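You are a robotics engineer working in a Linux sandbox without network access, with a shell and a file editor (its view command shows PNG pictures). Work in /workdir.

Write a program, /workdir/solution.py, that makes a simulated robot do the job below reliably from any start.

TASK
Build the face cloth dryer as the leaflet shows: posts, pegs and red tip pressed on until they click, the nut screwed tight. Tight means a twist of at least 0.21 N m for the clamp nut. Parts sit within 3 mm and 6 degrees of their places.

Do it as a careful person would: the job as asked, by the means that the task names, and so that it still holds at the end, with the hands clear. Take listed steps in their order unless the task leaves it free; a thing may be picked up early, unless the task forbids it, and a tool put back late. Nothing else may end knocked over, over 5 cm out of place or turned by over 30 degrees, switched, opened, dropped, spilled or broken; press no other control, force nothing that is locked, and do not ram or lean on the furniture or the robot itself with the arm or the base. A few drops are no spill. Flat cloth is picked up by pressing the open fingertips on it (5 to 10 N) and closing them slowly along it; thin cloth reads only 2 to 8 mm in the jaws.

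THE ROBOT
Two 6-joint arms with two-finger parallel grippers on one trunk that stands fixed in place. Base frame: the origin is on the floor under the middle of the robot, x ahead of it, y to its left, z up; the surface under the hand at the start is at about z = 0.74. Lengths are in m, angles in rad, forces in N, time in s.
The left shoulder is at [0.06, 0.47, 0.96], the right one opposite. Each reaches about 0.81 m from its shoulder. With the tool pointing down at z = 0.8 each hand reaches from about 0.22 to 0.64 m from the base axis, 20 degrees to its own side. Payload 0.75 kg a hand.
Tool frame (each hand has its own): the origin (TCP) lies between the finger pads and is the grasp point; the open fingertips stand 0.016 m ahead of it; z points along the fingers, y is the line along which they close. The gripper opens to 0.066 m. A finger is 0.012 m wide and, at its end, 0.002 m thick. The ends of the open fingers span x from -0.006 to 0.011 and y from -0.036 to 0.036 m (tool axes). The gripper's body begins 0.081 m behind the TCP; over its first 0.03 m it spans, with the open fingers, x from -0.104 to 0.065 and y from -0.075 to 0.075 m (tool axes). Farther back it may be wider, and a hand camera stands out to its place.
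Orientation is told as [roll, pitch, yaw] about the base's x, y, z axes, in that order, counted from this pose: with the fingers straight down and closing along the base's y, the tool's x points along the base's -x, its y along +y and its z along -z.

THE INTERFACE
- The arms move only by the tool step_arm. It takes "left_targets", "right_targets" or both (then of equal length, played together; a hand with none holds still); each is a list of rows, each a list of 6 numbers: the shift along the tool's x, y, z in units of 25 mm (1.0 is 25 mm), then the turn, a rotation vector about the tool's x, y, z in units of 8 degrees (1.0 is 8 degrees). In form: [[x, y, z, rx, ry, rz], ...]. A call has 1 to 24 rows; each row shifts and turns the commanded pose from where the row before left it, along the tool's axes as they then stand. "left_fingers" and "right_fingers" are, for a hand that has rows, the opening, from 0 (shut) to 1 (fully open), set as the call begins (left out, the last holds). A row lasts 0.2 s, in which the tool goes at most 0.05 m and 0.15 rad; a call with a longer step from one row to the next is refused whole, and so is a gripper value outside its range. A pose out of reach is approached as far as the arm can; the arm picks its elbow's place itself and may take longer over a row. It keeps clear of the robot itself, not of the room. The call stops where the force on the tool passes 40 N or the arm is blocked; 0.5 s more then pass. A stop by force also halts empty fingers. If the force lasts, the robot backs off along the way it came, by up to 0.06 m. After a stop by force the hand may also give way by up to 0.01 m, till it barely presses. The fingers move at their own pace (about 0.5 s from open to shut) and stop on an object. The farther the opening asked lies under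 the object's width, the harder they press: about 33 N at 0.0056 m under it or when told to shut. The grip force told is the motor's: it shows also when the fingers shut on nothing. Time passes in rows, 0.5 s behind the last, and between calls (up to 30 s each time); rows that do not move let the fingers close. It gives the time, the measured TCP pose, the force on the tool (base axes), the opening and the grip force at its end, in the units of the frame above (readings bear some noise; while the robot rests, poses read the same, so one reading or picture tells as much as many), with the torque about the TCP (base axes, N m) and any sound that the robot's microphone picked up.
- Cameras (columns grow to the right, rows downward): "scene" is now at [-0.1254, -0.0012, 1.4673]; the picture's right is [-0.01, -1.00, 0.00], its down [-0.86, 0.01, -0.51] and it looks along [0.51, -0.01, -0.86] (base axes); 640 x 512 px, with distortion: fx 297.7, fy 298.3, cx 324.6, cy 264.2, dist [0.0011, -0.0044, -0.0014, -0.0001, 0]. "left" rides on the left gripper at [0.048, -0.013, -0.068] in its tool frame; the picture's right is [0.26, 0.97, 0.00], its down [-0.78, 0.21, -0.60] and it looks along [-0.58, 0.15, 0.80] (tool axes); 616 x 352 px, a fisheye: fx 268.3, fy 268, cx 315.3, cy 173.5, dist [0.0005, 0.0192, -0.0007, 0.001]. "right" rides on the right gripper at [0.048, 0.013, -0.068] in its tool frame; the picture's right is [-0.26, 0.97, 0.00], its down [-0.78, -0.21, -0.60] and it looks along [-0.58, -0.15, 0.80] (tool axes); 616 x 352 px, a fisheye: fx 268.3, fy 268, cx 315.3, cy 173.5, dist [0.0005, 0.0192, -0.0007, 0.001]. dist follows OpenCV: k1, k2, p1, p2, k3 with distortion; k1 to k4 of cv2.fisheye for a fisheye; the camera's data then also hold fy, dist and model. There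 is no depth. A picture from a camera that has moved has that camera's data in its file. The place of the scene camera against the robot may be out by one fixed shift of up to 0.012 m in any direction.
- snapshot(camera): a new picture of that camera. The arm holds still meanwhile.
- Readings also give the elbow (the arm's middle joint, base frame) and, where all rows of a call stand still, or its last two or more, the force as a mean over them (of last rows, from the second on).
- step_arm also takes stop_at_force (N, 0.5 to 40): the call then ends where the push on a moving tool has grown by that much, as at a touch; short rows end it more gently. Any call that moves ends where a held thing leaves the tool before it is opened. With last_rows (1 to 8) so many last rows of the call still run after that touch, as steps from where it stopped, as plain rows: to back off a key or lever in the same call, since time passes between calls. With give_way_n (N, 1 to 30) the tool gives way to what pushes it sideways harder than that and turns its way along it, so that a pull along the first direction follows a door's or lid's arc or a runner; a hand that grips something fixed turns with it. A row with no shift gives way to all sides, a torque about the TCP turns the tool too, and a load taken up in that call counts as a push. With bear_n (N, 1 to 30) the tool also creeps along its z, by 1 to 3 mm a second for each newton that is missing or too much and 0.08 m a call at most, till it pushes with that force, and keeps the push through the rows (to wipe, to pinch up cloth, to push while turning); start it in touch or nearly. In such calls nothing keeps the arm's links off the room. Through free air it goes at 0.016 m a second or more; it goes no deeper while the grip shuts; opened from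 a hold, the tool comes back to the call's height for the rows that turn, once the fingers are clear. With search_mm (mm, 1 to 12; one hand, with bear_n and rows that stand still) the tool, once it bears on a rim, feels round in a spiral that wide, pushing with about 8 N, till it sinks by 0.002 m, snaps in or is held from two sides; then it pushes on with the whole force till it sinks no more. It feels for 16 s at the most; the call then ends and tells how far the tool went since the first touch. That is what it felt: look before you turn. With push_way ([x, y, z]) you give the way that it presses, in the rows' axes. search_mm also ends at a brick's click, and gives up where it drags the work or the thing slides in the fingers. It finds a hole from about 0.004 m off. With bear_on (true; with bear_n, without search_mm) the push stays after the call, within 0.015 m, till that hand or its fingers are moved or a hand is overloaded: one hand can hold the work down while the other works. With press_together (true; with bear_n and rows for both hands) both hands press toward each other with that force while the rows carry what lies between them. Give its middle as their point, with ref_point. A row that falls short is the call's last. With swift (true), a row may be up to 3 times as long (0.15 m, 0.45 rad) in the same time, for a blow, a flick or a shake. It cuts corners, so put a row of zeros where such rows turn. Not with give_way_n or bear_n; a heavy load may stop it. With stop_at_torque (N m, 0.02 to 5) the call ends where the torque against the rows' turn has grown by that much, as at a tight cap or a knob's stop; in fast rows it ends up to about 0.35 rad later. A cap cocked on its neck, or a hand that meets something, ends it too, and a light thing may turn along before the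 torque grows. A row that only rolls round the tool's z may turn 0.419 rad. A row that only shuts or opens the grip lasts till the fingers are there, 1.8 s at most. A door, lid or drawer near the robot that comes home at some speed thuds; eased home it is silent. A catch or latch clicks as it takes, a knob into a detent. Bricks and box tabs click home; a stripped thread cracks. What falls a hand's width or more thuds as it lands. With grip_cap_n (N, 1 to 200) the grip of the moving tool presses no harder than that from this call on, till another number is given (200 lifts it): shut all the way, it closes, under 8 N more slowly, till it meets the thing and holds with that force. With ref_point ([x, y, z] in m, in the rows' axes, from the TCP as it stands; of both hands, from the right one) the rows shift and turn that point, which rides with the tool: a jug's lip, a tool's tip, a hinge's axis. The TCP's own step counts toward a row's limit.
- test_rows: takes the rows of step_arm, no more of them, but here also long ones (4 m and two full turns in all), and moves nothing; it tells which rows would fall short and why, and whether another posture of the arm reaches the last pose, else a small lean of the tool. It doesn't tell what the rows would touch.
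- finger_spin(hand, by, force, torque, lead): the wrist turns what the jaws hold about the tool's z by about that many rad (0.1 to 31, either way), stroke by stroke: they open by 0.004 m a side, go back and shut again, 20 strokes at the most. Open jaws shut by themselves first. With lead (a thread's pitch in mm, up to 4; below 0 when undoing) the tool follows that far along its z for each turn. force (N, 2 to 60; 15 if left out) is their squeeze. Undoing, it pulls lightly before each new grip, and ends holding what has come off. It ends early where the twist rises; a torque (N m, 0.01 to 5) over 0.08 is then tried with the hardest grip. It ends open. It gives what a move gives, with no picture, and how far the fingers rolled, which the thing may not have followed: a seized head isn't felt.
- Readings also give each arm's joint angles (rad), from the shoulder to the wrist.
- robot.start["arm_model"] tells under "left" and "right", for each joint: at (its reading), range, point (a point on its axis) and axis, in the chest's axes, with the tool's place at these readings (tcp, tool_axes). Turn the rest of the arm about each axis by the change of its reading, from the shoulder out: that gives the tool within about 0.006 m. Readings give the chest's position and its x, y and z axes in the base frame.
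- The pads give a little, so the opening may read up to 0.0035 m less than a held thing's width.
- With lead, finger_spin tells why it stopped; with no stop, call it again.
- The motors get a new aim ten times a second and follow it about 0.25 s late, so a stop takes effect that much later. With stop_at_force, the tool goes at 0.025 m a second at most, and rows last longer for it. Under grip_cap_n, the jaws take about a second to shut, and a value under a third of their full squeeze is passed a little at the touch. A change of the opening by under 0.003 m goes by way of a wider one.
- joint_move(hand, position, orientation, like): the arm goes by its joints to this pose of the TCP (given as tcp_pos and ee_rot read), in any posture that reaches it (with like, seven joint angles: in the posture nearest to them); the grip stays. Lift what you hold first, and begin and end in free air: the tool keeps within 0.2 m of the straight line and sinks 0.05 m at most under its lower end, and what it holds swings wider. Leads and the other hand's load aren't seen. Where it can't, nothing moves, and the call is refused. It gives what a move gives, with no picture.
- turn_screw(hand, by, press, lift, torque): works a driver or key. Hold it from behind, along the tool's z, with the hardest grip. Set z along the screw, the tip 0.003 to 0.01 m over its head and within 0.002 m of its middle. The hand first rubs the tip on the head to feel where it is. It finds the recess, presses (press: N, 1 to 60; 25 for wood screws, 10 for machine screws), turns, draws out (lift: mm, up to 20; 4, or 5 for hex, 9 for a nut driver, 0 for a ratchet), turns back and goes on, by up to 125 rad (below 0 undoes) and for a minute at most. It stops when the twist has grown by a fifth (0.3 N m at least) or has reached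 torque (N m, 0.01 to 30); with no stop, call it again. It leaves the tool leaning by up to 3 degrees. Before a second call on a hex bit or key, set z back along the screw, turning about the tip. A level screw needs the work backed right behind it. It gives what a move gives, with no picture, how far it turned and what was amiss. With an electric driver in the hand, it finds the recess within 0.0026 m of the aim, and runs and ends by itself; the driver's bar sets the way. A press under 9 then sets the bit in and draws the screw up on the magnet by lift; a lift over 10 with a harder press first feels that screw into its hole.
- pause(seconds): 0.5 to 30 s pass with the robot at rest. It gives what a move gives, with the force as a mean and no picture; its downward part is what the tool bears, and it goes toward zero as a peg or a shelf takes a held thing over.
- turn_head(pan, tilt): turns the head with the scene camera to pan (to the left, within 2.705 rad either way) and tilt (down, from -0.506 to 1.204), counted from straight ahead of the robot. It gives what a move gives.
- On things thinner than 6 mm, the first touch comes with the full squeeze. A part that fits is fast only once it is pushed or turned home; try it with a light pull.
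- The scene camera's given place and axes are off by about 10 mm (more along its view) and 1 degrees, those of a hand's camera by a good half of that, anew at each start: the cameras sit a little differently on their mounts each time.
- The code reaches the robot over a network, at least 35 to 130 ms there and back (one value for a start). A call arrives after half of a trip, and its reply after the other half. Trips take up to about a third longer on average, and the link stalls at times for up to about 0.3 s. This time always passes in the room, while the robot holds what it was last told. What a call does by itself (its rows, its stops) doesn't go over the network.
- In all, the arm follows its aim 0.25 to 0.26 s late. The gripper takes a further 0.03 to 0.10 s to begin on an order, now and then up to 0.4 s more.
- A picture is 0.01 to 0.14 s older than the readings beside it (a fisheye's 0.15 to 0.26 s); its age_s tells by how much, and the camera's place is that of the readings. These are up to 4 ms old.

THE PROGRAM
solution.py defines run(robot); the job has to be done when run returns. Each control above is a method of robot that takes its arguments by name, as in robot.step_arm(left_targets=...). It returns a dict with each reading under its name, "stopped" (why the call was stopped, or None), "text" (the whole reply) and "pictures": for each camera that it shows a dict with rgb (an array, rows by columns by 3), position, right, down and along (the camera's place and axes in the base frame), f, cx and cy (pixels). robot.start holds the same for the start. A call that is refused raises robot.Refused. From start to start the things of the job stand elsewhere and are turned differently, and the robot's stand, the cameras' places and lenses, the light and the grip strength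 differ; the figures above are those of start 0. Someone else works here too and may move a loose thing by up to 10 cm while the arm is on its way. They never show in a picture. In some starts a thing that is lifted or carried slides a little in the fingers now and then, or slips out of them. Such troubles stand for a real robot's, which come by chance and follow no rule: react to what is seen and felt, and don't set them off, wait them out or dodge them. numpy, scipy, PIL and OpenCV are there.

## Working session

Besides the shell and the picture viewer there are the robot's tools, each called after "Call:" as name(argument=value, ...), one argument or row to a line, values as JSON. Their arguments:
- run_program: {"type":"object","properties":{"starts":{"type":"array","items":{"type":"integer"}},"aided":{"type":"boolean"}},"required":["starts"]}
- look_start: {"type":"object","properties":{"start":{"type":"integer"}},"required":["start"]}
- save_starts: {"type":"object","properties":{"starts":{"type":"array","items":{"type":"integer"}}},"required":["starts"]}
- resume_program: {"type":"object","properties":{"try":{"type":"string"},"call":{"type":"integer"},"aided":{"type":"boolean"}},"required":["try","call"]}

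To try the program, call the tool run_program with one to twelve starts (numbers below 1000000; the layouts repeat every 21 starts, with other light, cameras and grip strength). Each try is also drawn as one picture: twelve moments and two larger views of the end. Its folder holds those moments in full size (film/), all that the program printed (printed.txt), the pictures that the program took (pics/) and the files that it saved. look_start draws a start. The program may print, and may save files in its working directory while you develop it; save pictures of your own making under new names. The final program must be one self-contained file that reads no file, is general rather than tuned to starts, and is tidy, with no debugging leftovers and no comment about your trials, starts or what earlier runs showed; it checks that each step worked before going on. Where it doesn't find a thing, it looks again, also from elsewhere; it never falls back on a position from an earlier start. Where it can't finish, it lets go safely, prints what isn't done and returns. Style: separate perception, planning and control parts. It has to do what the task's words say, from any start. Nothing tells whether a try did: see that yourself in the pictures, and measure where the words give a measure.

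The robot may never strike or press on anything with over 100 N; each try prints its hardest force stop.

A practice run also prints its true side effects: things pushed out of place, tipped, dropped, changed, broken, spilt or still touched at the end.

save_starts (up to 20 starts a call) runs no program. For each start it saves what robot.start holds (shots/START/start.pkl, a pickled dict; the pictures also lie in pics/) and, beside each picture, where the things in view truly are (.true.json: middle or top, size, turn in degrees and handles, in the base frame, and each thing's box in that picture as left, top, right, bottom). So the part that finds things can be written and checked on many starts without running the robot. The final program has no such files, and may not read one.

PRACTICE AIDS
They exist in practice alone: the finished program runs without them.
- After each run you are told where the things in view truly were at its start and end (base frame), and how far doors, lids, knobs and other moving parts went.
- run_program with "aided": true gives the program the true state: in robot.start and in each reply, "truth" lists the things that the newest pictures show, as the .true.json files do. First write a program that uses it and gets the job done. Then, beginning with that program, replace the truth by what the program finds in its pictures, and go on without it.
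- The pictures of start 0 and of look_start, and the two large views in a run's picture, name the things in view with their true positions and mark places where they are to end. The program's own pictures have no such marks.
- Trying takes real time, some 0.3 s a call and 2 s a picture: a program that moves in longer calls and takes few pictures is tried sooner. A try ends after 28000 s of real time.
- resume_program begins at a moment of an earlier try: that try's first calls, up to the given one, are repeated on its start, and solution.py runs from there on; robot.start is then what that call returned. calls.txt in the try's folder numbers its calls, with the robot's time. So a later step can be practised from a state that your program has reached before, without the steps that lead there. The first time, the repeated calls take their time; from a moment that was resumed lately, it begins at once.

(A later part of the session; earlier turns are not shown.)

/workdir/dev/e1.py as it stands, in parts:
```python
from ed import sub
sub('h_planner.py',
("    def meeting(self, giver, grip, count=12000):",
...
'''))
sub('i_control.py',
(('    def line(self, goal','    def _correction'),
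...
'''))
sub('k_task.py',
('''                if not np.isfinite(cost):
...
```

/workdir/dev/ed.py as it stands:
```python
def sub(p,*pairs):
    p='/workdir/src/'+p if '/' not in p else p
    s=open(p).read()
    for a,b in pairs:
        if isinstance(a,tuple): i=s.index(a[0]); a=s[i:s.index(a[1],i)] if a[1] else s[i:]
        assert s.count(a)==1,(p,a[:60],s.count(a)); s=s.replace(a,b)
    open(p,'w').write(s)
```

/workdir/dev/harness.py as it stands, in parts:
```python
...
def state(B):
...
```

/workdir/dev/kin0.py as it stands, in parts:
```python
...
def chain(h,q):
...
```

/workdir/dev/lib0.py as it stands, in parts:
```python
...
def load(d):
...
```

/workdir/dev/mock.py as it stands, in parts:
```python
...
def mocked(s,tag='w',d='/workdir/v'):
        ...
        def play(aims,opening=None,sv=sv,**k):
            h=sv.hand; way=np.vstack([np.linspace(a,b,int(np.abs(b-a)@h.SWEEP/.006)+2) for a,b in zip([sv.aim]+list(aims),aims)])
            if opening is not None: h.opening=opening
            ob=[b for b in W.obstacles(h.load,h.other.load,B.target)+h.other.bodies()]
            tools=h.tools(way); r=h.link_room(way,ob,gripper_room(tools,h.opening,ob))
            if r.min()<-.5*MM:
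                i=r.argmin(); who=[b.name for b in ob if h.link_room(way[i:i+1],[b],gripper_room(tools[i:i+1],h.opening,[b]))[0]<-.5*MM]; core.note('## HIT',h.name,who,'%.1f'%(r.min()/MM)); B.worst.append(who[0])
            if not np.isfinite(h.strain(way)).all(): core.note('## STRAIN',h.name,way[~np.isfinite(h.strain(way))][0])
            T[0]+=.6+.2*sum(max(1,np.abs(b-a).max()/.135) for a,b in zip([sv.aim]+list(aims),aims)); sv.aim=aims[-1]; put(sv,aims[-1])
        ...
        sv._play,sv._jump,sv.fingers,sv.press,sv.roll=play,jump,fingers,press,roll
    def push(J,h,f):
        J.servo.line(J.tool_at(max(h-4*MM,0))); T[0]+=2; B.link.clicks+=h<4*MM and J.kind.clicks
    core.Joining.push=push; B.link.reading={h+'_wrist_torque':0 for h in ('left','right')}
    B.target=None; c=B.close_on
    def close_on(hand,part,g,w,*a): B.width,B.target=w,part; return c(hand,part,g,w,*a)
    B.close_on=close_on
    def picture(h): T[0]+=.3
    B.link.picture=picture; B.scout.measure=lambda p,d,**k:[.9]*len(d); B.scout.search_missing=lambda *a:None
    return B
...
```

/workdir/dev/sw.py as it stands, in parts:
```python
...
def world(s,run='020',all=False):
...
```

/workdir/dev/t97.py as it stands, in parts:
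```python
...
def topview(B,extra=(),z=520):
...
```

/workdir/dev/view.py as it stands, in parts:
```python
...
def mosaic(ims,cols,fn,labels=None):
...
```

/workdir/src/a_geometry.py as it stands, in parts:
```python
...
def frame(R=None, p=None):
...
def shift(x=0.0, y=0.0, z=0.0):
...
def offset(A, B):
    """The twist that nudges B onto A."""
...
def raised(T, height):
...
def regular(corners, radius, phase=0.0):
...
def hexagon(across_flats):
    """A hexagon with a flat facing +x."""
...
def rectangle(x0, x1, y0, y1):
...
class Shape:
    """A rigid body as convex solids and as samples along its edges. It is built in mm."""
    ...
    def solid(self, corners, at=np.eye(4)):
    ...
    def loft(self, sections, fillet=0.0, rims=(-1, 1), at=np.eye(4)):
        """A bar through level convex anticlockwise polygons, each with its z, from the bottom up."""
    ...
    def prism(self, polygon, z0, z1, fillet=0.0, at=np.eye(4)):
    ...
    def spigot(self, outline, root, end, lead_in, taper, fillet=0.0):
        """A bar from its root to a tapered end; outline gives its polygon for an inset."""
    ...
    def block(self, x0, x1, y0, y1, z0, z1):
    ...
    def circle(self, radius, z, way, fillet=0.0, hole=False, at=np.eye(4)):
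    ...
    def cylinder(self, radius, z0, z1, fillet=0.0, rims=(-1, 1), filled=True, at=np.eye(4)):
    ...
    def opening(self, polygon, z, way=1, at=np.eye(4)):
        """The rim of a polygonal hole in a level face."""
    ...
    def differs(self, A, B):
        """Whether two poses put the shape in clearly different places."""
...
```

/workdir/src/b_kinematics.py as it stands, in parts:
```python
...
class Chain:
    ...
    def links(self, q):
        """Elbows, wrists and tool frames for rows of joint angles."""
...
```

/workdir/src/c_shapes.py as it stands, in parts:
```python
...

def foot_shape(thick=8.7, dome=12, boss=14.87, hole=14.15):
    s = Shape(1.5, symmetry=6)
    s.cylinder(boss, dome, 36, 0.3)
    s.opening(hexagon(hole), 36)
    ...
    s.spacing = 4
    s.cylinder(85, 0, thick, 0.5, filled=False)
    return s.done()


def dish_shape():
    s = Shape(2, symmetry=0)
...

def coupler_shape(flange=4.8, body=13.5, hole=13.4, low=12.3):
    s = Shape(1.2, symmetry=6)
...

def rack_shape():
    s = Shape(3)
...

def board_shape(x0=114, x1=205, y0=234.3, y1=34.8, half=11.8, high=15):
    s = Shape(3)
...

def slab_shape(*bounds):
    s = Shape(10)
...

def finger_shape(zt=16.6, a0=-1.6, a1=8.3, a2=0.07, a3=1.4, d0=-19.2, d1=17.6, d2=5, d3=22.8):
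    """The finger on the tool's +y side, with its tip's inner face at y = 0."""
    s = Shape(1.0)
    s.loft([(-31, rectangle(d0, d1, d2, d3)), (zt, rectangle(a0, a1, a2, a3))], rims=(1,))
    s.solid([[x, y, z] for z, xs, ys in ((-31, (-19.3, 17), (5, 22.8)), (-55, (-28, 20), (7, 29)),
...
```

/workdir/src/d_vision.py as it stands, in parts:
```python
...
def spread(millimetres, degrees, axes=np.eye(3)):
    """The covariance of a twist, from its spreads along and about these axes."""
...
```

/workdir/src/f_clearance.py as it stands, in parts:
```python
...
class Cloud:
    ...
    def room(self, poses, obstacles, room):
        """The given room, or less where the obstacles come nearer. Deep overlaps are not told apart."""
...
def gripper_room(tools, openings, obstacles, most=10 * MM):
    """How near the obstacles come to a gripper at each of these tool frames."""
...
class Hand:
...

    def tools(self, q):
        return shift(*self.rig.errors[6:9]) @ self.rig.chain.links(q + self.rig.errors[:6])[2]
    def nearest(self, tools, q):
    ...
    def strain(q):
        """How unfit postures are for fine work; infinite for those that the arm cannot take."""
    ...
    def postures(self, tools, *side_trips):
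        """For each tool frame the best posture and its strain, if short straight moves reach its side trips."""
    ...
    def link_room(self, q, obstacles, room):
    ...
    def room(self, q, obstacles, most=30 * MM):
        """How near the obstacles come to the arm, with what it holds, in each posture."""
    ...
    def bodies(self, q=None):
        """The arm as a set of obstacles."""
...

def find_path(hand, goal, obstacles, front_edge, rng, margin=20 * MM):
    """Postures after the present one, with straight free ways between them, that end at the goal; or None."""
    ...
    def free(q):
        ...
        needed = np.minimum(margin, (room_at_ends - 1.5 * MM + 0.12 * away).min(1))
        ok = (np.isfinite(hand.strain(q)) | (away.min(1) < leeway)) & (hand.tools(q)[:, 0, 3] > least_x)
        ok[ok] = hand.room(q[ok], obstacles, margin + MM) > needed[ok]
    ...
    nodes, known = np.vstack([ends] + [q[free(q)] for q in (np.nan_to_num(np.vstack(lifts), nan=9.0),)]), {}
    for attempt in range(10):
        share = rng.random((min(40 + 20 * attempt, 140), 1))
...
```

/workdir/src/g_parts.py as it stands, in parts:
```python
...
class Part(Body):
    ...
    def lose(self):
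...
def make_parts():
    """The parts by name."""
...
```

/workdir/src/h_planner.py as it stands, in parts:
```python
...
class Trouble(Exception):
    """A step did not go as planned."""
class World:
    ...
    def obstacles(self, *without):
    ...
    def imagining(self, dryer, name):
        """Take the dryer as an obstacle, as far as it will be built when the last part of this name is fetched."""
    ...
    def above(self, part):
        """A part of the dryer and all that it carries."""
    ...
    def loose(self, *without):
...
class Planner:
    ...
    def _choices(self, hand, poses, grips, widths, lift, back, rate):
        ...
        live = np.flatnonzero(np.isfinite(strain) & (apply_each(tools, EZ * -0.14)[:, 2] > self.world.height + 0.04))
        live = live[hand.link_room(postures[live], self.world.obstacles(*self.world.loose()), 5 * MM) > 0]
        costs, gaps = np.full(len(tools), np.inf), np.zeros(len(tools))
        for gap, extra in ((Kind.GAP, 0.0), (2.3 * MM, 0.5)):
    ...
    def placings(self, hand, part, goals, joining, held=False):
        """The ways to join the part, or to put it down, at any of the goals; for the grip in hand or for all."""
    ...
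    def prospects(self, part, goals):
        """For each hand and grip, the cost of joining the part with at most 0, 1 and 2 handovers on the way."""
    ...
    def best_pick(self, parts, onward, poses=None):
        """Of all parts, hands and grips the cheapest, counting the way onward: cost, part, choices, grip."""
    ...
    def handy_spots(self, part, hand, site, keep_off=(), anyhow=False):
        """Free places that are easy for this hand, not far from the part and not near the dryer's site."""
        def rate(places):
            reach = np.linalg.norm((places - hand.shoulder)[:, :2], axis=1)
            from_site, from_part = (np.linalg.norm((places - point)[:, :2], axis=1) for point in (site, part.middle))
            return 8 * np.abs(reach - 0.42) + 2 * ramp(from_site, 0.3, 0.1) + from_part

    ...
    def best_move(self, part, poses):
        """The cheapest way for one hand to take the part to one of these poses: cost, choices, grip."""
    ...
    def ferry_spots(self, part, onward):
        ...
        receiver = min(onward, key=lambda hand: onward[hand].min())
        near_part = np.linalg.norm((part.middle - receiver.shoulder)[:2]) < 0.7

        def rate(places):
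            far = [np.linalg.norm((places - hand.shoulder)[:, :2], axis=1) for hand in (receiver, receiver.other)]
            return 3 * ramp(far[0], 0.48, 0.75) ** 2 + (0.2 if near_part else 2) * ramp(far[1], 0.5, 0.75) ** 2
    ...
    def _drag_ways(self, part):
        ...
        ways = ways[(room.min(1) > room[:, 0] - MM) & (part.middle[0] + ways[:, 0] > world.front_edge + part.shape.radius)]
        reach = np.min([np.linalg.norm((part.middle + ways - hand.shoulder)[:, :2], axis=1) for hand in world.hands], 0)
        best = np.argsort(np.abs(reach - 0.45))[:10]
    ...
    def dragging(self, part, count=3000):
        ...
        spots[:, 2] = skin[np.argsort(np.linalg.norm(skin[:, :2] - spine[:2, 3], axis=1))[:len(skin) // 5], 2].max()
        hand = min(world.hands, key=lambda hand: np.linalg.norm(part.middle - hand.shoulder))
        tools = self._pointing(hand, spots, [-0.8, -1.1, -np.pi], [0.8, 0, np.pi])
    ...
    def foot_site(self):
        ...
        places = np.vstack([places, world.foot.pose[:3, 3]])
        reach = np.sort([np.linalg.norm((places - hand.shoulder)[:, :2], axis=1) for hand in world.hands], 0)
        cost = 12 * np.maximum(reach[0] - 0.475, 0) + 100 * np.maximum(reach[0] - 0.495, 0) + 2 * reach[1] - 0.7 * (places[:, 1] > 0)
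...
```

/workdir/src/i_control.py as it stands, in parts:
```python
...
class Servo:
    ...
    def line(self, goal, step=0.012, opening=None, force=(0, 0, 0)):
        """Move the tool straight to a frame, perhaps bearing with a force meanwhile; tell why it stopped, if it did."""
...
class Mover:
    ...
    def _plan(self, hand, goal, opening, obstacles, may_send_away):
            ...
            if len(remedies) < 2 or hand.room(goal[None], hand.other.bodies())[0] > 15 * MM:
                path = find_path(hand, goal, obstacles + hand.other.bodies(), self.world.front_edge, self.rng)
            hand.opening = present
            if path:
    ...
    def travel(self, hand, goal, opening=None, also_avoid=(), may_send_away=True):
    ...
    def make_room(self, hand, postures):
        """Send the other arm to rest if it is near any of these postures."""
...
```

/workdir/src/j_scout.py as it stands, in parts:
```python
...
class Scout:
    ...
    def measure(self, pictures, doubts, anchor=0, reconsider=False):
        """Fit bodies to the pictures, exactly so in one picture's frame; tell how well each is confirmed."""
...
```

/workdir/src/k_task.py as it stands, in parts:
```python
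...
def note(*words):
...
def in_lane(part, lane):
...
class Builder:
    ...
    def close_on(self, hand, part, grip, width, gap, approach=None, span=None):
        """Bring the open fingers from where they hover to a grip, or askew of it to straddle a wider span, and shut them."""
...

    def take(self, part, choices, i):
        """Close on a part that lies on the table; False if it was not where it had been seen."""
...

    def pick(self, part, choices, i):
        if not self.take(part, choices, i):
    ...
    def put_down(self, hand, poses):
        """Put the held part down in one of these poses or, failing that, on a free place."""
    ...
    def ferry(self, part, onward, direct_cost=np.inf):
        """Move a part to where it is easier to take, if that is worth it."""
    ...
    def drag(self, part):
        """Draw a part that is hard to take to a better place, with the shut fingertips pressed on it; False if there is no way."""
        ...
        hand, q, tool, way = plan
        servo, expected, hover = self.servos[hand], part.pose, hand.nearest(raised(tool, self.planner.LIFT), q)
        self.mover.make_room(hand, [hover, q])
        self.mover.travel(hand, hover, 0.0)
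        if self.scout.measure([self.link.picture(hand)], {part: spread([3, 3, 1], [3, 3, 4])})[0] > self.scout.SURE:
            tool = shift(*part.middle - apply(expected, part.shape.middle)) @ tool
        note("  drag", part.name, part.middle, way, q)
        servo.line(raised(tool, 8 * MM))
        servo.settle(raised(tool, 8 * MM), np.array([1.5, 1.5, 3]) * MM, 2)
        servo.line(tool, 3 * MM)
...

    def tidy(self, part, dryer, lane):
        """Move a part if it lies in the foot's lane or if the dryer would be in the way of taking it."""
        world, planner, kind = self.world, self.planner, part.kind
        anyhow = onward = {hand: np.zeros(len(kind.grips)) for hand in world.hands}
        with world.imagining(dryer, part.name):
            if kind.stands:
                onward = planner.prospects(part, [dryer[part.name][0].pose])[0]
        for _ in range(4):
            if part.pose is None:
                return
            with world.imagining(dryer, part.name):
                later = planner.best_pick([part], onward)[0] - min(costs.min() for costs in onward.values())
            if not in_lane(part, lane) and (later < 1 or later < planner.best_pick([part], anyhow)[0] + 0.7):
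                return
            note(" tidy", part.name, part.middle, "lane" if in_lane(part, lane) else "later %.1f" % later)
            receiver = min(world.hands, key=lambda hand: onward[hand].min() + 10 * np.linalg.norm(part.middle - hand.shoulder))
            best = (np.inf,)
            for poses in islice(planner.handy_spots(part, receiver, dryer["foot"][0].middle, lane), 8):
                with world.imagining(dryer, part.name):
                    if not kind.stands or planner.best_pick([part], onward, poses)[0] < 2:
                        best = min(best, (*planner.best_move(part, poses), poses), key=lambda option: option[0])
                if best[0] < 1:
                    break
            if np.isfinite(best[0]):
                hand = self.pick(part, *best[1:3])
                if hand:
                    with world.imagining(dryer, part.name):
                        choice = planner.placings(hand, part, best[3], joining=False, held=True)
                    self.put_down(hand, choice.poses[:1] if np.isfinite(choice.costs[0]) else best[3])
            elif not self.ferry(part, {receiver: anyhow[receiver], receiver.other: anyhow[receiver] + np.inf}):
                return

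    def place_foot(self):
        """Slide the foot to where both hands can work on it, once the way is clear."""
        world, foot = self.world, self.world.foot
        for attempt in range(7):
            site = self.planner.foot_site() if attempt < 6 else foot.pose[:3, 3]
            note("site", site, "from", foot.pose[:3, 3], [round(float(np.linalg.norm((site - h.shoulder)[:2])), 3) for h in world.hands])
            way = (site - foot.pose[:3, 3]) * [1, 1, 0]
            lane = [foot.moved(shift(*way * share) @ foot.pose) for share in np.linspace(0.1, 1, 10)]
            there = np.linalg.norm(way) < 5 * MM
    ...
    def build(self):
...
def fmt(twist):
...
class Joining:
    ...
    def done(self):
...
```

View /workdir/v/a.png

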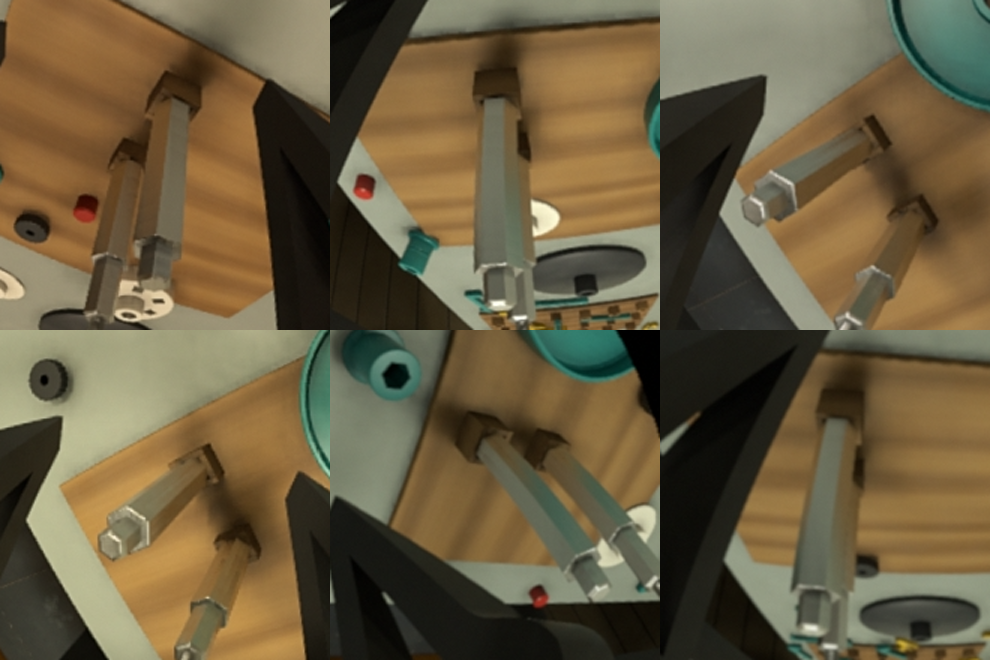

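```bash
cd /workdir/dev; cat > e2.py <<'EOF'
from ed import sub
sub('k_task.py',
(("    def take(self, part","    def pick(self"),
'''    def as_expected(self, hand, part):
        """Measure a part that lies on the table from where a hand hovers; False if it lies otherwise than was thought."""
        expected = part.pose
        share, = self.scout.measure([self.link.picture(hand)], {part: spread([3, 3, 1], [3, 3, 4])}, reconsider=True)
        note("  look", part.name, "%.2f" % share, fmt(offset(part.pose, expected)))
        if share < self.scout.PLAIN - 0.08 * part.doubts:
            part.pose, part.doubts = expected, part.doubts + 1
            if part.colour:
                part.lose()
            raise Trouble(f"the {part.name} is not where it was seen")
        return not part.shape.differs(part.pose, expected)

    def take(self, part, choices, i):
        """Close on a part that lies on the table; False if that has to be planned anew."""
        hand = choices.hand
        approach, span, _, index = (column[i] for column in part.kind.approaches)
        part.pose = choices.poses[i]
        hover = part.pose @ approach @ shift(z=-self.planner.HOVER)
        q, narrow = hand.nearest(hover, choices.postures[i]), span + 2 * choices.gaps[i]
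        roomy = gripper_room(hover[None], WIDE_OPEN, self.world.obstacles())[0] > 7 * MM
        self.mover.make_room(hand, [q, choices.postures[i]])
        self.mover.travel(hand, q, WIDE_OPEN if roomy else narrow)
        if not self.as_expected(hand, part):
            return False
        self.close_on(hand, part, part.kind.grips[index], part.kind.widths[index], choices.gaps[i], approach, span)
        return True

'''),
(("        servo, expected, hover = self.servos[hand], part.pose","        note(\"  drag\""),
'''        servo, expected, hover = self.servos[hand], part.middle, hand.nearest(raised(tool, self.planner.LIFT), q)
        self.mover.make_room(hand, [hover, q])
        self.mover.travel(hand, hover, 30 * MM)
        if not self.as_expected(hand, part):
            return True
        tool = shift(*part.middle - expected) @ tool
'''),
("        servo.line(raised(tool, 8 * MM))\n","        servo.line(raised(tool, 8 * MM), opening=0.0)\n"),
("        self.mover.make_room(hand, [hover, q])\n        self.mover.travel(hand, hover, 30 * MM)","        self.mover.make_room(hand, [hover, q])\n        self.mover.travel(hand, hover, 30 * MM)"),
)
sub('c_shapes.py',
(("def foot_shape","def dish_shape"),'''def foot_shape():
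    s = Shape(1.5, symmetry=6)
    s.cylinder(14.87, 12, 36, 0.3)
    s.opening(hexagon(14.15), 36)
    s.solid([[*p, z] for radius, z in ((85, 0), (85, 8.7), (22, 12)) for p in regular(28, radius)])
    s.spacing = 4
    s.cylinder(85, 0, 8.7, 0.5, filled=False)
    return s.done()


'''),
(("def coupler_shape","def rack_shape"),'''def coupler_shape():
    s = Shape(1.2, symmetry=6)
    s.cylinder(18, 0, 4.8, 0.4)
    s.cylinder(13.5, 4.8, 38, 0.4)
    s.opening(hexagon(13.4), 38)
    s.opening(hexagon(12.3), 0, -1)
    return s.done()


def hub_shape():
    s = Shape(1.5, symmetry=6)
    s.cylinder(14, 20, 36)
    s.opening(hexagon(14.3), 36)
    for k in range(6):
        s.opening(rectangle(22.375, 33.625, -5.1, 5.1), 20, at=frame(rz(k * np.pi / 3)))
    s.spacing = 2.5
    s.cylinder(42, 0, 20)
    return s.done()


def cover_shape():
    s = Shape(1.5, symmetry=0)
    s.cylinder(18.3, 2.7, 16)
    s.circle(4.5, 16, 1, hole=True)
    s.spacing = 2.5
    s.cylinder(40, 0, 2.7)
    return s.done()


def nut_shape():
    s = Shape(1.2, symmetry=0)
    s.cylinder(15.5, 3.6, 13.2)
    s.cylinder(9.75, 0, 3.6, rims=(-1,))
    s.circle(4.2, 13.2, 1, hole=True)
    s.circle(4.8, 0, -1, hole=True)
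    return s.done()


def tip_shape():
    s = Shape(1.0, symmetry=0)
    s.cylinder(8.5, 0, 15.4, 0.2)
    s.circle(4.7, 0, -1, hole=True)
    return s.done()


def arm_shape():
    """A bar with a tenon under its inner end and a pin on its outer end."""
    s = Shape(1.2, spine=frame(ry(np.pi / 2), np.array([47.3, 0, 4.85]) * MM))
    s.spigot(lambda inset: rectangle(inset - 5.425, 5.425 - inset, inset - 4.875, 4.875 - inset), 0, -15.9, 1.0, 1.0)
    s.cylinder(3.3, 9.7, 20.6, 0.7, rims=(1,), at=shift(94.4))
    s.spacing = 2.5
    s.prism(rectangle(-5.2, 99.8, -4.3, 4.3), 0, 9.7, 0.2)
    return s.done()


def peg_shape():
    """A socket for the arm's pin, with two jaws beside it."""
    s = Shape(1.3, spine=shift(15.9 * MM, 0, -3.9 * MM))
    s.cylinder(7.5, 0, 13.7, 0.1)
    s.circle(3.9, 0, -1, hole=True)
    s.block(6, 11.9, -3, 3, 2, 11.7)
    s.spacing = 1.8
    for side in (1, -1):
        sections = ((-35.7, 0.2, 4.5), (-3.9, 2.0, 6.15), (27.9, 5.1, 7.8))
        s.loft([(z, rectangle(*sorted([side * a, side * b]), -5.15, 5.15)) for z, a, b in sections], at=shift(15.9))
    return s.done()


def short_post_shape():
    s = Shape(1.5, symmetry=6)
    s.spigot(lambda inset: hexagon(14 - 2 * inset), 22, 0, 1.5, 1.5)
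    s.spigot(lambda inset: hexagon(12 - 2 * inset), 117, 133, 1.5, 1.5)
    s.spacing = 2.5
    s.prism(hexagon(19), 22, 117)
    return s.done()


def threaded_post_shape():
    s = Shape(1.5, symmetry=6)
    s.spigot(lambda inset: hexagon(13 - 2 * inset), 16, 0, 1.4, 1.4)
    s.spigot(lambda inset: hexagon(14 - 2 * inset), 91.6, 126, 1.4, 1.4)
    s.cylinder(3.9, 126, 162, 1, rims=(1,))
    s.spacing = 2.5
    s.prism(hexagon(19), 16, 91.6)
    return s.done()


'''),
(("def board_shape","def slab_shape"),'''def board_shape():
    s = Shape(3)
    for y in (0, -60):
        s.prism(rectangle(-11.8, 11.8, -11.8, 11.8), 0, 15, at=shift(0, y))
    s.spacing = 5
    s.prism(rectangle(-114, 205, -234.3, 34.8), -8, 0)
    return s.done()


def leaflet_shape():
    """A card folded like a tent, with the middle of its front's lower edge at the origin."""
    s = Shape(6)
    s.prism(np.array([[0, 0], [175, 0], [148, 260]]), -210.5, 210.5, at=frame(rx(np.pi / 2)))
    return s.done()


'''),
("def finger_shape(zt=16.6, a0=-1.6, a1=8.3, a2=0.07, a3=1.4, d0=-19.2, d1=17.6, d2=5, d3=22.8):","def finger_shape():"),
("s.loft([(-31, rectangle(d0, d1, d2, d3)), (zt, rectangle(a0, a1, a2, a3))], rims=(1,))","s.loft([(-31, rectangle(-19.2, 17.6, 5, 22.8)), (16.6, rectangle(-1.6, 8.3, 0.07, 1.4))], rims=(1,))"),
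)
EOF
cp -r ../src /workdir/v/src_before_shapes; python - <<'EOF'
from core import *
pickle.dump({n:(np.vstack(ps[0].shape.corners),ps[0].shape.centre) for n,ps in make_parts().items()},open('/tmp/sh.pkl','wb'))
EOF
python e2.py; python - <<'EOF'
from core import *
o=pickle.load(open('/tmp/sh.pkl','rb'))
for n,ps in make_parts().items(): print(n,np.abs(np.vstack(ps[0].shape.corners)-o[n][0]).max(),np.abs(ps[0].shape.centre-o[n][1]).max())
EOF
sed -i 's/^    B.link.picture=picture;/    B.scout.measure_crown=lambda p:None; core.Screwing.tighten=lambda s:True; core.Joining.pictures=lambda s:[None]\n    def check(s): s.part.pose=s.home\n    core.Joining.check=check\n    def drag(part):\n        plan=B.planner.dragging(part); core.note("DRAG",part.name,part.middle,plan and plan[3])\n        if plan: part.pose=shift(*plan[3])@part.pose\n        return bool(plan)\n    B.drag=drag; W.surveyed=True; W.foot_placed=False\n    B.link.picture=picture;/' mock.py; (timeout 560 python mock.py 9 10 > /tmp/m1.txt 2>&1 & timeout 560 python mock.py 11 12 > /tmp/m2.txt 2>&1; wait); cat /tmp/m1.txt /tmp/m2.txt
```

```text
foot 0.0 0.0
dish 0.0 0.0
short post 0.0 0.0
coupler 0.0 0.0
threaded post 0.0 0.0
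hub 0.0 0.0
arm 0.0 0.0
cover 0.0 0.0
nut 0.0 0.0
red tip 0.0 0.0
peg 2.6020852139652106e-18 5.204170427930421e-18
9 1165s 99c open [] meets 16 looks 25 hits [] ['the dryer is built']
10 686s 91c open [('arm', 1)] meets 4 looks 20 hits ['table', 'table', "robot's stand", "robot's stand"] ['not done: arm (1 to go), cover (1 to go), nut (1 to go), red tip (1 to go), peg (6 to go)', 'there is no way to take the arm']
11 1365s 93c open [] meets 14 looks 38 hits ['table', 'table', 'table', 'table', 'rack', 'rack', 'rack', 'rack', 'table'] ['the dryer is built']
12 673s 185c open [('arm', 4)] meets 0 looks 26 hits ['threaded post', 'threaded post', 'threaded post', 'coupler', 'coupler', 'rack', 'rack', 'table', 'table'] ['not done: arm (4 to go), cover (1 to go), nut (1 to go), red tip (1 to go), peg (6 to go)', 'there is no free way for the right arm']
```

```bash
cd /workdir/v; grep -n "DRAG\|HIT\|!!\|STRAIN\|site\|tidy" mock_10.txt | cut -c1-150 | head -40; echo; grep -n "DRAG\|HIT\|!!\|STRAIN\|site\|tidy" mock_11.txt | cut -c1-150| head -50; echo;  grep -n "DRAG\|HIT\|!!\|STRAIN\|site\|tidy\|ferry" mock_12.txt | cut -c1-150| head -70
```

```text
1:[0s 0c] site [ 0.448 -0.175  0.74 ] from [ 0.609 -0.054  0.739] [0.752, 0.488]
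2:[0s 0c]  tidy dish [0.665 0.354 0.755] later inf
3:[0s 1c]  tidy hub [0.576 0.126 0.765] later inf
8:[0s 5c]  tidy arm [ 0.726 -0.224  0.745] later inf
17:[0s 12c]  tidy arm [ 0.565 -0.197  0.745] lane
20:[16s 13c] ## HIT right ['table'] -0.6
21:[19s 13c] ## HIT right ['table'] -0.7
22:[20s 13c]  tidy arm [ 0.436 -0.175  0.746] lane
25:[41s 16c]  tidy nut [0.457 0.167 0.754] later inf
29:[62s 23c]  tidy nut [ 0.4   -0.093  0.747] lane
32:[84s 24c]  tidy red tip [0.488 0.223 0.754] later inf
36:[105s 31c]  tidy red tip [ 0.424 -0.098  0.748] lane
39:[127s 33c]  tidy peg [ 0.609 -0.259  0.754] later inf
45:[162s 35c] site [ 0.448 -0.175  0.739] from [ 0.448 -0.175  0.739] [0.752, 0.488]
46:[162s 36c]  tidy dish [0.665 0.354 0.755] later inf
52:[183s 37c]  tidy hub [0.576 0.126 0.765] later inf
54:[183s 38c]  tidy arm [ 0.726 -0.224  0.745] later inf
86:[269s 49c] ## HIT left ["robot's stand"] -14.1
87:[271s 49c] ## HIT left ["robot's stand"] -6.4
196:[678s 85c] DRAG arm [ 0.726 -0.224  0.745] [-0.045  0.078  0.   ]
198:[678s 87c] DRAG arm [ 0.681 -0.146  0.745] None
199:[678s 87c] !! trying again: there is no way to take the arm
201:[678s 89c] DRAG arm [ 0.681 -0.146  0.745] None
202:[678s 89c] !! trying again: there is no way to take the arm
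204:[678s 91c] DRAG arm [ 0.681 -0.146  0.745] None
205:[678s 91c] !! trying again: there is no way to take the arm
206:[686s 91c] !! not done: arm (1 to go), cover (1 to go), nut (1 to go), red tip (1 to go), peg (6 to go)

1:[0s 0c] site [ 0.391 -0.13   0.74 ] from [ 0.538 -0.072  0.74 ] [0.685, 0.475]
2:[0s 0c]  tidy dish [0.624 0.304 0.758] later 1.5
5:[16s 1c]  tidy dish [0.623 0.304 0.757] later 1.5
8:[32s 2c]  tidy dish [0.623 0.304 0.757] later 1.5
11:[47s 3c]  tidy dish [0.623 0.304 0.757] later 1.5
14:[63s 4c]  tidy coupler [ 0.404 -0.088  0.759] lane
17:[80s 6c]  tidy arm [ 0.597 -0.222  0.745] later 1.1
20:[96s 8c] ## HIT right ['table'] -1.6
21:[99s 8c] ## HIT right ['table'] -1.6
22:[101s 8c]  tidy arm [0.433 0.004 0.745] lane
25:[115s 9c] ## HIT left ['table'] -1.4
26:[118s 9c] ## HIT left ['table'] -1.4
27:[120s 10c]  tidy arm [ 0.409 -0.223  0.744] lane
30:[136s 11c] ## HIT right ['rack'] -0.7
31:[139s 11c] ## HIT right ['rack'] -0.7
32:[141s 13c]  tidy cover [0.485 0.134 0.757] later inf
37:[158s 15c]  tidy cover [ 0.368 -0.059  0.748] lane
40:[181s 16c]  tidy nut [0.369 0.039 0.746] later inf
43:[205s 21c]  tidy peg [ 0.374 -0.162  0.746] lane
46:[219s 21c] ## HIT right ['rack'] -1.4
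47:[222s 22c] ## HIT right ['rack'] -1.9
48:[224s 22c]  tidy peg [ 0.67  -0.152  0.748] later 2.6
51:[241s 24c] ## HIT right ['table'] -0.7
55:[260s 24c] site [ 0.391 -0.13   0.74 ] from [ 0.391 -0.13   0.74 ] [0.685, 0.475]
56:[260s 25c]  tidy dish [0.623 0.304 0.757] later 1.0
59:[277s 26c]  tidy dish [0.623 0.304 0.757] later 1.0
62:[292s 27c]  tidy dish [0.623 0.304 0.757] later 1.0
65:[308s 27c]  tidy dish [0.623 0.304 0.757] later 1.0
234:[959s 73c] ## STRAIN right [ 0.823  0.409  1.005 -0.017  1.67   2.45 ]
238:[971s 73c] ## STRAIN right [ 0.823  0.442  0.842 -0.018  1.8    2.45 ]
329:[1365s 93c] !! the dryer is built

1:[0s 0c] site [ 0.437 -0.149  0.74 ] from [ 0.585 -0.048  0.74 ] [0.725, 0.495]
2:[0s 0c]  tidy dish [0.696 0.285 0.755] later 1.4
3:[0s 1c]   ferry 1.43 + 0.53
6:[20s 1c]  tidy dish [0.641 0.267 0.757] later inf
7:[20s 2c]   ferry 1.06 + 0.53
10:[38s 2c]  tidy dish [0.641 0.267 0.757] later inf
11:[38s 3c]   ferry 1.06 + 0.53
14:[55s 3c]  tidy dish [0.641 0.267 0.757] later inf
15:[55s 4c]   ferry 1.06 + 0.53
18:[72s 5c]  tidy hub [0.712 0.136 0.767] later inf
19:[72s 6c]   ferry 1.15 + 0.02
21:[78s 6c] ## HIT left ['threaded post'] -6.3
22:[80s 6c] ## HIT left ['threaded post'] -6.5
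24:[82s 6c] ## HIT left ['threaded post'] -6.7
25:[91s 6c] ## HIT left ['coupler'] -1.7
26:[94s 6c] ## HIT left ['coupler'] -2.0
27:[95s 8c]  tidy arm [ 0.54  -0.188  0.744] lane
30:[114s 12c]  tidy arm [ 0.422 -0.156  0.745] lane
33:[135s 13c]  tidy cover [0.52  0.141 0.757] later inf
34:[135s 15c]   ferry 0.51 + 0.01
37:[160s 15c]  tidy cover [ 0.421 -0.096  0.748] lane
40:[183s 17c]  tidy nut [0.49  0.415 0.747] later inf
41:[183s 25c]   ferry 0.24 + 0.00
44:[205s 25c]  tidy nut [ 0.397 -0.108  0.747] lane
47:[228s 27c]  tidy red tip [0.393 0.206 0.746] later 1.7
50:[243s 30c]  tidy peg [ 0.749 -0.548  0.745] later inf
51:[243s 33c]   ferry inf + 0.08
52:[243s 34c]   ferry inf + 0.09
53:[243s 35c]   ferry inf + 0.11
54:[243s 36c]   ferry inf + 0.12
55:[243s 37c]   ferry inf + 0.12
56:[243s 38c]   ferry inf + 0.12
57:[243s 38c]   ferry inf + 0.12
58:[243s 38c]   ferry inf + 0.12
59:[243s 38c]  tidy peg [ 0.472 -0.22   0.747] lane
62:[257s 39c] ## HIT right ['rack'] -0.6
63:[260s 39c] ## HIT right ['rack'] -1.1
67:[277s 40c] site [ 0.437 -0.149  0.74 ] from [ 0.437 -0.149  0.74 ] [0.725, 0.495]
68:[277s 40c]  tidy dish [0.641 0.267 0.757] later inf
71:[298s 42c]  tidy dish [0.58  0.172 0.757] later 1.2
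74:[322s 43c]  tidy dish [0.653 0.267 0.757] later 1.5
77:[341s 43c]  tidy dish [0.653 0.267 0.757] later 1.5
80:[356s 48c]  tidy peg [ 0.749 -0.548  0.745] later inf
81:[356s 50c]   ferry inf + 0.09
82:[356s 50c]   ferry inf + 0.09
83:[356s 50c]   ferry inf + 0.12
84:[356s 51c]   ferry inf + 0.14
85:[356s 51c]   ferry inf + 0.14
86:[356s 51c]   ferry inf + 0.20
87:[356s 51c]   ferry inf + 0.29
88:[356s 51c]   ferry inf + 0.32
170:[660s 111c] !! trying again: there is no free way for the right arm
172:[660s 148c] !! trying again: there is no free way for the right arm
174:[660s 185c] !! trying again: there is no free way for the right arm
175:[664s 185c] ## HIT right ['table'] -0.7
176:[667s 185c] ## HIT right ['table'] -0.7
177:[673s 185c] !! not done: arm (4 to go), cover (1 to go), nut (1 to go), red tip (1 to go), peg (6 to go)
```

```bash
cd /workdir/v; sed -n 78,90p mock_10.txt | cut -c1-170; sed -n 160,172p mock_12.txt | cut -c1-170; cd ../dev; cat > t100.py <<'EOF'
from mock import *
from t97 import topview
s=sys.argv[1]; B=mocked(s); W=B.world; B.PATIENCE=1; core.note=lambda *w:None; core.print=lambda *w:None
fp=core.find_path
def find(hand,goal,ob,fe,rng,**k):
    r=fp(hand,goal,ob,fe,rng,**k)
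    if not r:
        pickle.dump(dict(state(B),start=B.link.robot.start,n=0,goal=goal,hand=hand.name),open('/workdir/v/ck_p%s.pkl'%s,'wb'))
        e=np.array([hand.joints,goal]); print(hand.name,hand.load and hand.load.name,e,hand.tools(e)[:,:3,3],hand.room(e,ob),hand.strain(e),fe)
        print({b.name:hand.room(e,[b]).round(3).tolist() for b in ob if hand.room(e,[b]).min()<.025}); mosaic([topview(B)],1,'/workdir/v/a.png'); os._exit(0)
    return r
core.find_path=find; B.build()
EOF
python -u t100.py 12
```

```text
[248s 48c]   fits [0.9 0.9] [0.9 0.9]
[248s 48c]   joint [0.9 0.9] [0. 0. 0. 0. 0. 0.] [0. 0. 0. 0. 0. 0.] astray [-0.  0. 42.  0.  0. -0.]
[249s 48c]   fits [0.9 0.9] [0.9 0.9]
[249s 48c]   joint [0.9 0.9] [0. 0. 0. 0. 0. 0.] [0. 0. 0. 0. 0. 0.] astray [ 0. -0. 29. -0. -0. -0.]
[250s 48c]   hover   [ 0.1 -0.  25.5  0.  -0.  -0. ] [0. 0.]
[251s 48c]   touch   [ 0.2 -0.1 20.   0.1 -0.  -0.1]
[264s 49c]  pick coupler 0.55 left [[0.46, 0.01]]
[269s 49c]   look coupler 0.90 [0. 0. 0. 0. 0. 0.]
[269s 49c] ## HIT left ["robot's stand"] -14.1
[271s 49c] ## HIT left ["robot's stand"] -6.4
[273s 49c]   grip coupler left miss [ 0. -0.  0.] width 26.8/26.8
[282s 49c]   fits [0.9 0.9] [0.9 0.9]
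[282s 49c]   joint [0.9 0.9] [0. 0. 0. 0. 0. 0.] [0. 0. 0. 0. 0. 0.] astray [ 0.  0. 36.  0. -0.  0.]
[624s 73c]   fits [0.9 0.9] [0.9 0.9]
[624s 73c]   joint [0.9 0.9] [0. 0. 0. 0. 0. 0.] [0. 0. 0. 0. 0. 0.] astray [-0.   0.  22.9  0.   0.   0. ]
[625s 73c]   hover   [ 0.  -0.2 19.5  0.3 -0.  -0.1] [0. 0.]
[626s 73c]   touch   [-0.1 -0.4 14.2  0.7 -0.1 -0.3]
[636s 73c]   fits [0.9 0.9] [0.9 0.9] [0.9 0.9]
[636s 73c]   joint [0.9 0.9] [-0. -0. -0.  0.  0.  0.] [0. 0. 0. 0. 0. 0.] astray [-0.  0. -0.  0.  0. -0.]
[639s 75c]  pick arm 2.44 right [[1.43, 0.35], [1.43, 0.35], [1.43, 0.35]]
[650s 77c]   look arm 0.90 [0. 0. 0. 0. 0. 0.]
[654s 77c]   grip arm right miss [-0.  0. -0.] width 9.9/9.9
[656s 77c]   direct 1.81 handover 2.55
[660s 111c] !! trying again: there is no free way for the right arm
[660s 112c]   direct 1.81 handover 2.55
[660s 148c] !! trying again: there is no free way for the right arm
right None [[ 0.22   0.67   1.454  1.201  1.535  0.932]
 [ 0.882  0.706  1.374  0.192  0.521 -0.352]] [[ 0.459 -0.195  0.933]
 [ 0.431  0.001  0.83 ]] [0.029 0.019] [0.139 0.026] 0.35496804858962927
{'threaded post': [0.029, 0.019]}
```

```bash
cd /workdir/dev; sed -i 's/    if not r:/    if not r and hand.load and hand.load.name=="arm":/' t100.py; python -u t100.py 12
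```

```text
right arm [[-0.024  0.668  1.582 -0.624  0.954  1.868]
 [ 0.919 -0.034  2.408  0.353 -0.857  1.292]] [[ 0.526 -0.585  0.798]
 [ 0.373 -0.142  1.046]] [0.021 0.005] [0.1   0.061] 0.35496804858962927
{'threaded post': [0.03, 0.016], 'hub': [0.03, 0.009], 'arm': [0.03, 0.005], 'peg': [0.021, 0.03]}
```

View /workdir/v/a.png

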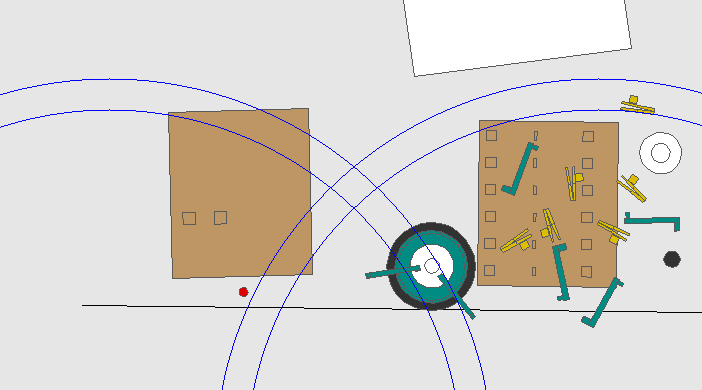

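```bash
cd /workdir/dev; cat > e3.py <<'EOF'
from ed import sub
sub('f_clearance.py',
(("def find_path(","        ok = (np.isfinite"),
'''def find_path(hand, goal, obstacles, front_edge, rng, strict, margin=20 * MM):
    """Postures after the present one, with straight free ways between them, that end at the goal; or None.

    The margin is less near an end that has less room. A strict path gains it soon, and keeps a load well over the table.
    """
    ends = np.array([hand.joints, goal])
    room_at_ends, gain = hand.room(ends, obstacles), 0.12 if strict else 0.035
    least_x = min(front_edge + 0.04, hand.tools(ends)[:, 0, 3].min() - 5 * MM) - 0.06 * (not strict) if hand.load else 0.15
    leeway = 0.02 if np.isfinite(hand.strain(ends)).all() else 0.1

    def free(q):
        away = np.linalg.norm((q[:, None] - ends) * hand.SWEEP, axis=2)
        needed = np.minimum(margin, (room_at_ends - 1.5 * MM + gain * away).min(1))
'''),
("    for attempt in range(10):","    for attempt in range(5 if strict else 10):"))
sub('i_control.py',
("                path = find_path(hand, goal, obstacles + hand.other.bodies(), self.world.front_edge, self.rng)\n",
"""                for strict in (True, False):
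                    path = path or find_path(hand, goal, obstacles + hand.other.bodies(), self.world.front_edge, self.rng, strict)
"""))
sub('h_planner.py',
("""        live = live[hand.link_room(postures[live], self.world.obstacles(*self.world.loose()), 5 * MM) > 0]
""","""        tall = self.world.obstacles(*(part for part in self.world.loose() if part.colour or part in (hand.load, hand.other.load)))
        for step in (0, back):
            live = live[hand.link_room(hand.nearest(tools[live] @ shift(z=-step), postures[live]), tall, 5 * MM) > 0]
"""))
sub('k_task.py',
(("    def tidy(self, part","    def place_foot"),
'''    def tidy(self, part, dryer, lane):
        """Move a part if it lies in the foot's lane, or if it would be hard to take once the dryer stands."""
        world, planner, kind = self.world, self.planner, part.kind
        anyhow = onward = {hand: np.zeros(len(kind.grips)) for hand in world.hands}
        with world.imagining(dryer, part.name):
            if kind.stands:
                onward = planner.prospects(part, [dryer[part.name][0].pose])[0]

        def later(poses=None):
            with world.imagining(dryer, part.name):
                return planner.best_pick([part], onward, poses)[0] - min(costs.min() for costs in onward.values())

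        for _ in range(5):
            if part.pose is None:
                return
            now, then, blocking = planner.best_pick([part], anyhow)[0], later(), in_lane(part, lane)
            if now > 2 and min(hand.reach(part.middle) for hand in world.hands) > 0.66 and self.drag(part):
                continue
            if not blocking and (then < 1 or then < now + 0.7):
                return
            note(" tidy", part.name, part.middle, "lane" if blocking else "later %.1f" % then)
            receiver = min(world.hands, key=lambda hand: onward[hand].min() + 10 * hand.reach(part.middle))
            best = (np.inf,)
            for poses in islice(planner.handy_spots(part, receiver, dryer["foot"][0].middle, lane), 8):
                if not kind.stands or later(poses) < (2 if blocking else min(2, then - 0.6)):
                    best = min(best, (*planner.best_move(part, poses), poses), key=lambda option: option[0])
                if best[0] < 1:
                    break
            if np.isfinite(best[0]):
                hand = self.pick(part, *best[1:3])
                if hand:
                    with world.imagining(dryer, part.name):
                        choice = planner.placings(hand, part, best[3], joining=False, held=True)
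                    self.put_down(hand, choice.poses[:1] if np.isfinite(choice.costs[0]) else best[3])
                continue
            own = {receiver: anyhow[receiver], receiver.other: anyhow[receiver] + np.inf}
            if not ((blocking or then > 2.5) and self.ferry(part, own, planner.best_pick([part], own)[0] + planner.REGRASP)):
                return

'''),
("[round(float(np.linalg.norm((site - h.shoulder)[:2])), 3) for h in world.hands]","[round(float(h.reach(site)), 3) for h in world.hands]"))
sub('f_clearance.py',
("    def tools(self, q):",'''    def reach(self, places):
        """How far places are from the shoulder, seen from above."""
        return np.linalg.norm((places - self.shoulder)[..., :2], axis=-1)

    def tools(self, q):'''))
sub('h_planner.py',
("            reach = np.linalg.norm((places - hand.shoulder)[:, :2], axis=1)\n",""),
("return 8 * np.abs(reach - 0.42)","return 8 * np.abs(hand.reach(places) - 0.42)"),
("np.linalg.norm((part.middle - receiver.shoulder)[:2]) < 0.7","receiver.reach(part.middle) < 0.7"),
("far = [np.linalg.norm((places - hand.shoulder)[:, :2], axis=1) for hand","far = [hand.reach(places) for hand"),
("np.min([np.linalg.norm((part.middle + ways - hand.shoulder)[:, :2], axis=1) for hand","np.min([hand.reach(part.middle + ways) for hand"),
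("key=lambda hand: np.linalg.norm(part.middle - hand.shoulder))","key=lambda hand: hand.reach(part.middle))"),
("np.sort([np.linalg.norm((places - hand.shoulder)[:, :2], axis=1) for hand","np.sort([hand.reach(places) for hand"))
EOF
python e3.py; sed -i 's/if r.min()<-.5\*MM:/if r.min()<-2*MM:/' mock.py; (timeout 570 python mock.py 10 1 3 5 > /tmp/m1.txt 2>&1 & timeout 570 python mock.py 12 11 2 4 > /tmp/m2.txt 2>&1; wait); cat /tmp/m1.txt /tmp/m2.txt
```

```text
10 1269s 126c open [] meets 13 looks 31 hits ["robot's stand", "robot's stand"] ['the dryer is built']
1 962s 101c open [] meets 9 looks 22 hits [] ['the dryer is built', 'there is no free way for the right arm']
3 1101s 85c open [] meets 14 looks 24 hits [] ['the dryer is built']
5 974s 132c open [] meets 10 looks 23 hits [] ['the dryer is built', 'there is no free way for the right arm']
12 1216s 143c open [] meets 13 looks 30 hits [] ['the dryer is built']
11 1241s 97c open [] meets 14 looks 30 hits [] ['the dryer is built']
2 1005s 82c open [] meets 11 looks 24 hits [] ['the dryer is built', 'there is no free way for the right arm']
4 1158s 76c open [] meets 12 looks 27 hits [] ['the dryer is built']
```

```bash
cd /workdir/v; grep -B4 -A3 "no free way" mock_1.txt mock_5.txt mock_2.txt | cut -c1-150; grep -B3 -A2 "HIT" mock_10.txt | cut -c1-150
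```

```text
mock_1.txt-[750s 73c]   direct inf handover 0.95
mock_1.txt-[761s 73c]   meet peg 0.90 [0. 0. 0. 0. 0. 0.]
mock_1.txt-[766s 73c]   grip peg left miss [-0. -0.  0.] width 14.9/14.9
mock_1.txt-[768s 73c]   direct 0.02 handover inf
mock_1.txt:[777s 95c] !! a view is left out: there is no free way for the right arm
mock_1.txt-[779s 95c]   fits [0.9 0.9] [0.9 0.9]
mock_1.txt-[779s 95c]   joint [0.9 0.9] [0. 0. 0. 0. 0. 0.] [0. 0. 0. 0. 0. 0.] astray [ 0.  -0.  30.9  0.   0.   0. ]
mock_1.txt-[781s 95c]   fits [0.9 0.9] [0.9 0.9]
--
mock_5.txt-[386s 34c]   direct inf handover 1.55
mock_5.txt-[395s 34c]   meet arm 0.90 [0. 0. 0. 0. 0. 0.]
mock_5.txt-[399s 34c]   grip arm left miss [-0.  0. -0.] width 8.6/8.6
mock_5.txt-[402s 34c]   direct 0.17 handover 2.48
mock_5.txt:[408s 55c] !! a view is left out: there is no free way for the right arm
mock_5.txt-[411s 55c]   fits [0.9 0.9] [0.9 0.9]
mock_5.txt-[411s 55c]   joint [0.9 0.9] [0. 0. 0. 0. 0. 0.] [0. 0. 0. 0. 0. 0.] astray [-0.  -0.  35.9 -0.   0.   0. ]
mock_5.txt-[412s 55c]   fits [0.9 0.9] [0.9 0.9]
--
mock_5.txt-[747s 81c]   direct inf handover 0.96
mock_5.txt-[757s 81c]   meet peg 0.90 [0. 0. 0. 0. 0. 0.]
mock_5.txt-[762s 81c]   grip peg left miss [-0. -0. -0.] width 14.9/14.9
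mock_5.txt-[764s 81c]   direct 0.03 handover inf
mock_5.txt:[769s 105c] !! a view is left out: there is no free way for the right arm
mock_5.txt:[769s 122c] !! a view is left out: there is no free way for the right arm
mock_5.txt-[775s 126c]   fits [0.9 0.9] [0.9 0.9]
mock_5.txt-[775s 126c]   joint [0.9 0.9] [0. 0. 0. 0. 0. 0.] [0. 0. 0. 0. 0. 0.] astray [-0.   0.  30.9  0.   0.   0. ]
mock_5.txt-[776s 126c]   fits [0.9 0.9] [0.9 0.9]
--
mock_2.txt-[723s 54c]   direct inf handover 0.96
mock_2.txt-[734s 55c]   meet peg 0.90 [0. 0. 0. 0. 0. 0.]
mock_2.txt-[738s 55c]   grip peg left miss [-0. -0.  0.] width 14.9/14.9
mock_2.txt-[741s 55c]   direct 0.03 handover inf
mock_2.txt:[746s 75c] !! a view is left out: there is no free way for the right arm
mock_2.txt-[750s 75c]   fits [0.9 0.9] [0.9 0.9]
mock_2.txt-[750s 75c]   joint [0.9 0.9] [0. 0. 0. 0. 0. 0.] [0. 0. 0. 0. 0. 0.] astray [ 0.  -0.  30.9 -0.  -0.  -0. ]
mock_2.txt-[751s 75c]   fits [0.9 0.9] [0.9 0.9]
[278s 52c]   touch   [ 0.2 -0.1 20.   0.1 -0.  -0.1]
[291s 52c]  pick coupler 0.55 left [[0.46, 0.01]]
[296s 52c]   look coupler 0.90 [0. 0. 0. 0. 0. 0.]
[296s 53c] ## HIT left ["robot's stand"] -14.1
[298s 53c] ## HIT left ["robot's stand"] -6.4
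[300s 53c]   grip coupler left miss [ 0. -0.  0.] width 26.8/26.8
[314s 53c]   fits [0.9 0.9] [0.9 0.9]
```

```bash
cd /workdir/dev; cat > t101.py <<'EOF'
from mock import *
s=sys.argv[1]; B=mocked(s); W=B.world; B.PATIENCE=1; core.print=lambda *w:None
def nt(*w):
    if 'HIT' in str(w[0]):
        f=sys._getframe(1); way=f.f_locals['way']; h=f.f_locals['h']; print(w,way[[0,-1]],h.tools(way[[0,-1]]),h.link_room(way,[W.stand],.1)[::3],gripper_room(h.tools(way),h.opening,[W.stand],.1)[::3],h.rig.chain.links(way[[0,-1]])[:2]); os._exit(0)
core.note=nt; B.build()
EOF
python -u t101.py 10
```

```text
('## HIT', 'left', ["robot's stand"], '-14.1') [[-0.792  0.442  2.612 -0.312 -0.944  0.023]
 [-0.752  0.557  2.466 -0.275 -0.913  0.028]] [[[-0.432  0.513  0.742  0.352]
  [ 0.257  0.859 -0.443  0.233]
  [-0.864 -0.001 -0.503  0.805]
  [ 0.     0.     0.     1.   ]]

 [[-0.432  0.513  0.742  0.384]
  [ 0.257  0.859 -0.443  0.214]
  [-0.864 -0.001 -0.503  0.783]
  [ 0.     0.     0.     1.   ]]] [ 0.002 -0.    -0.003 -0.004 -0.006 -0.009 -0.01  -0.013 -0.014 -0.011 -0.008 -0.006] [0.008 0.007 0.004 0.004 0.006 0.008 0.007 0.007 0.005 0.004 0.007 0.008] (array([[0.188, 0.34 , 1.206],
       [0.213, 0.327, 1.183]]), array([[0.206, 0.322, 0.907],
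       [0.239, 0.303, 0.886]]))
```

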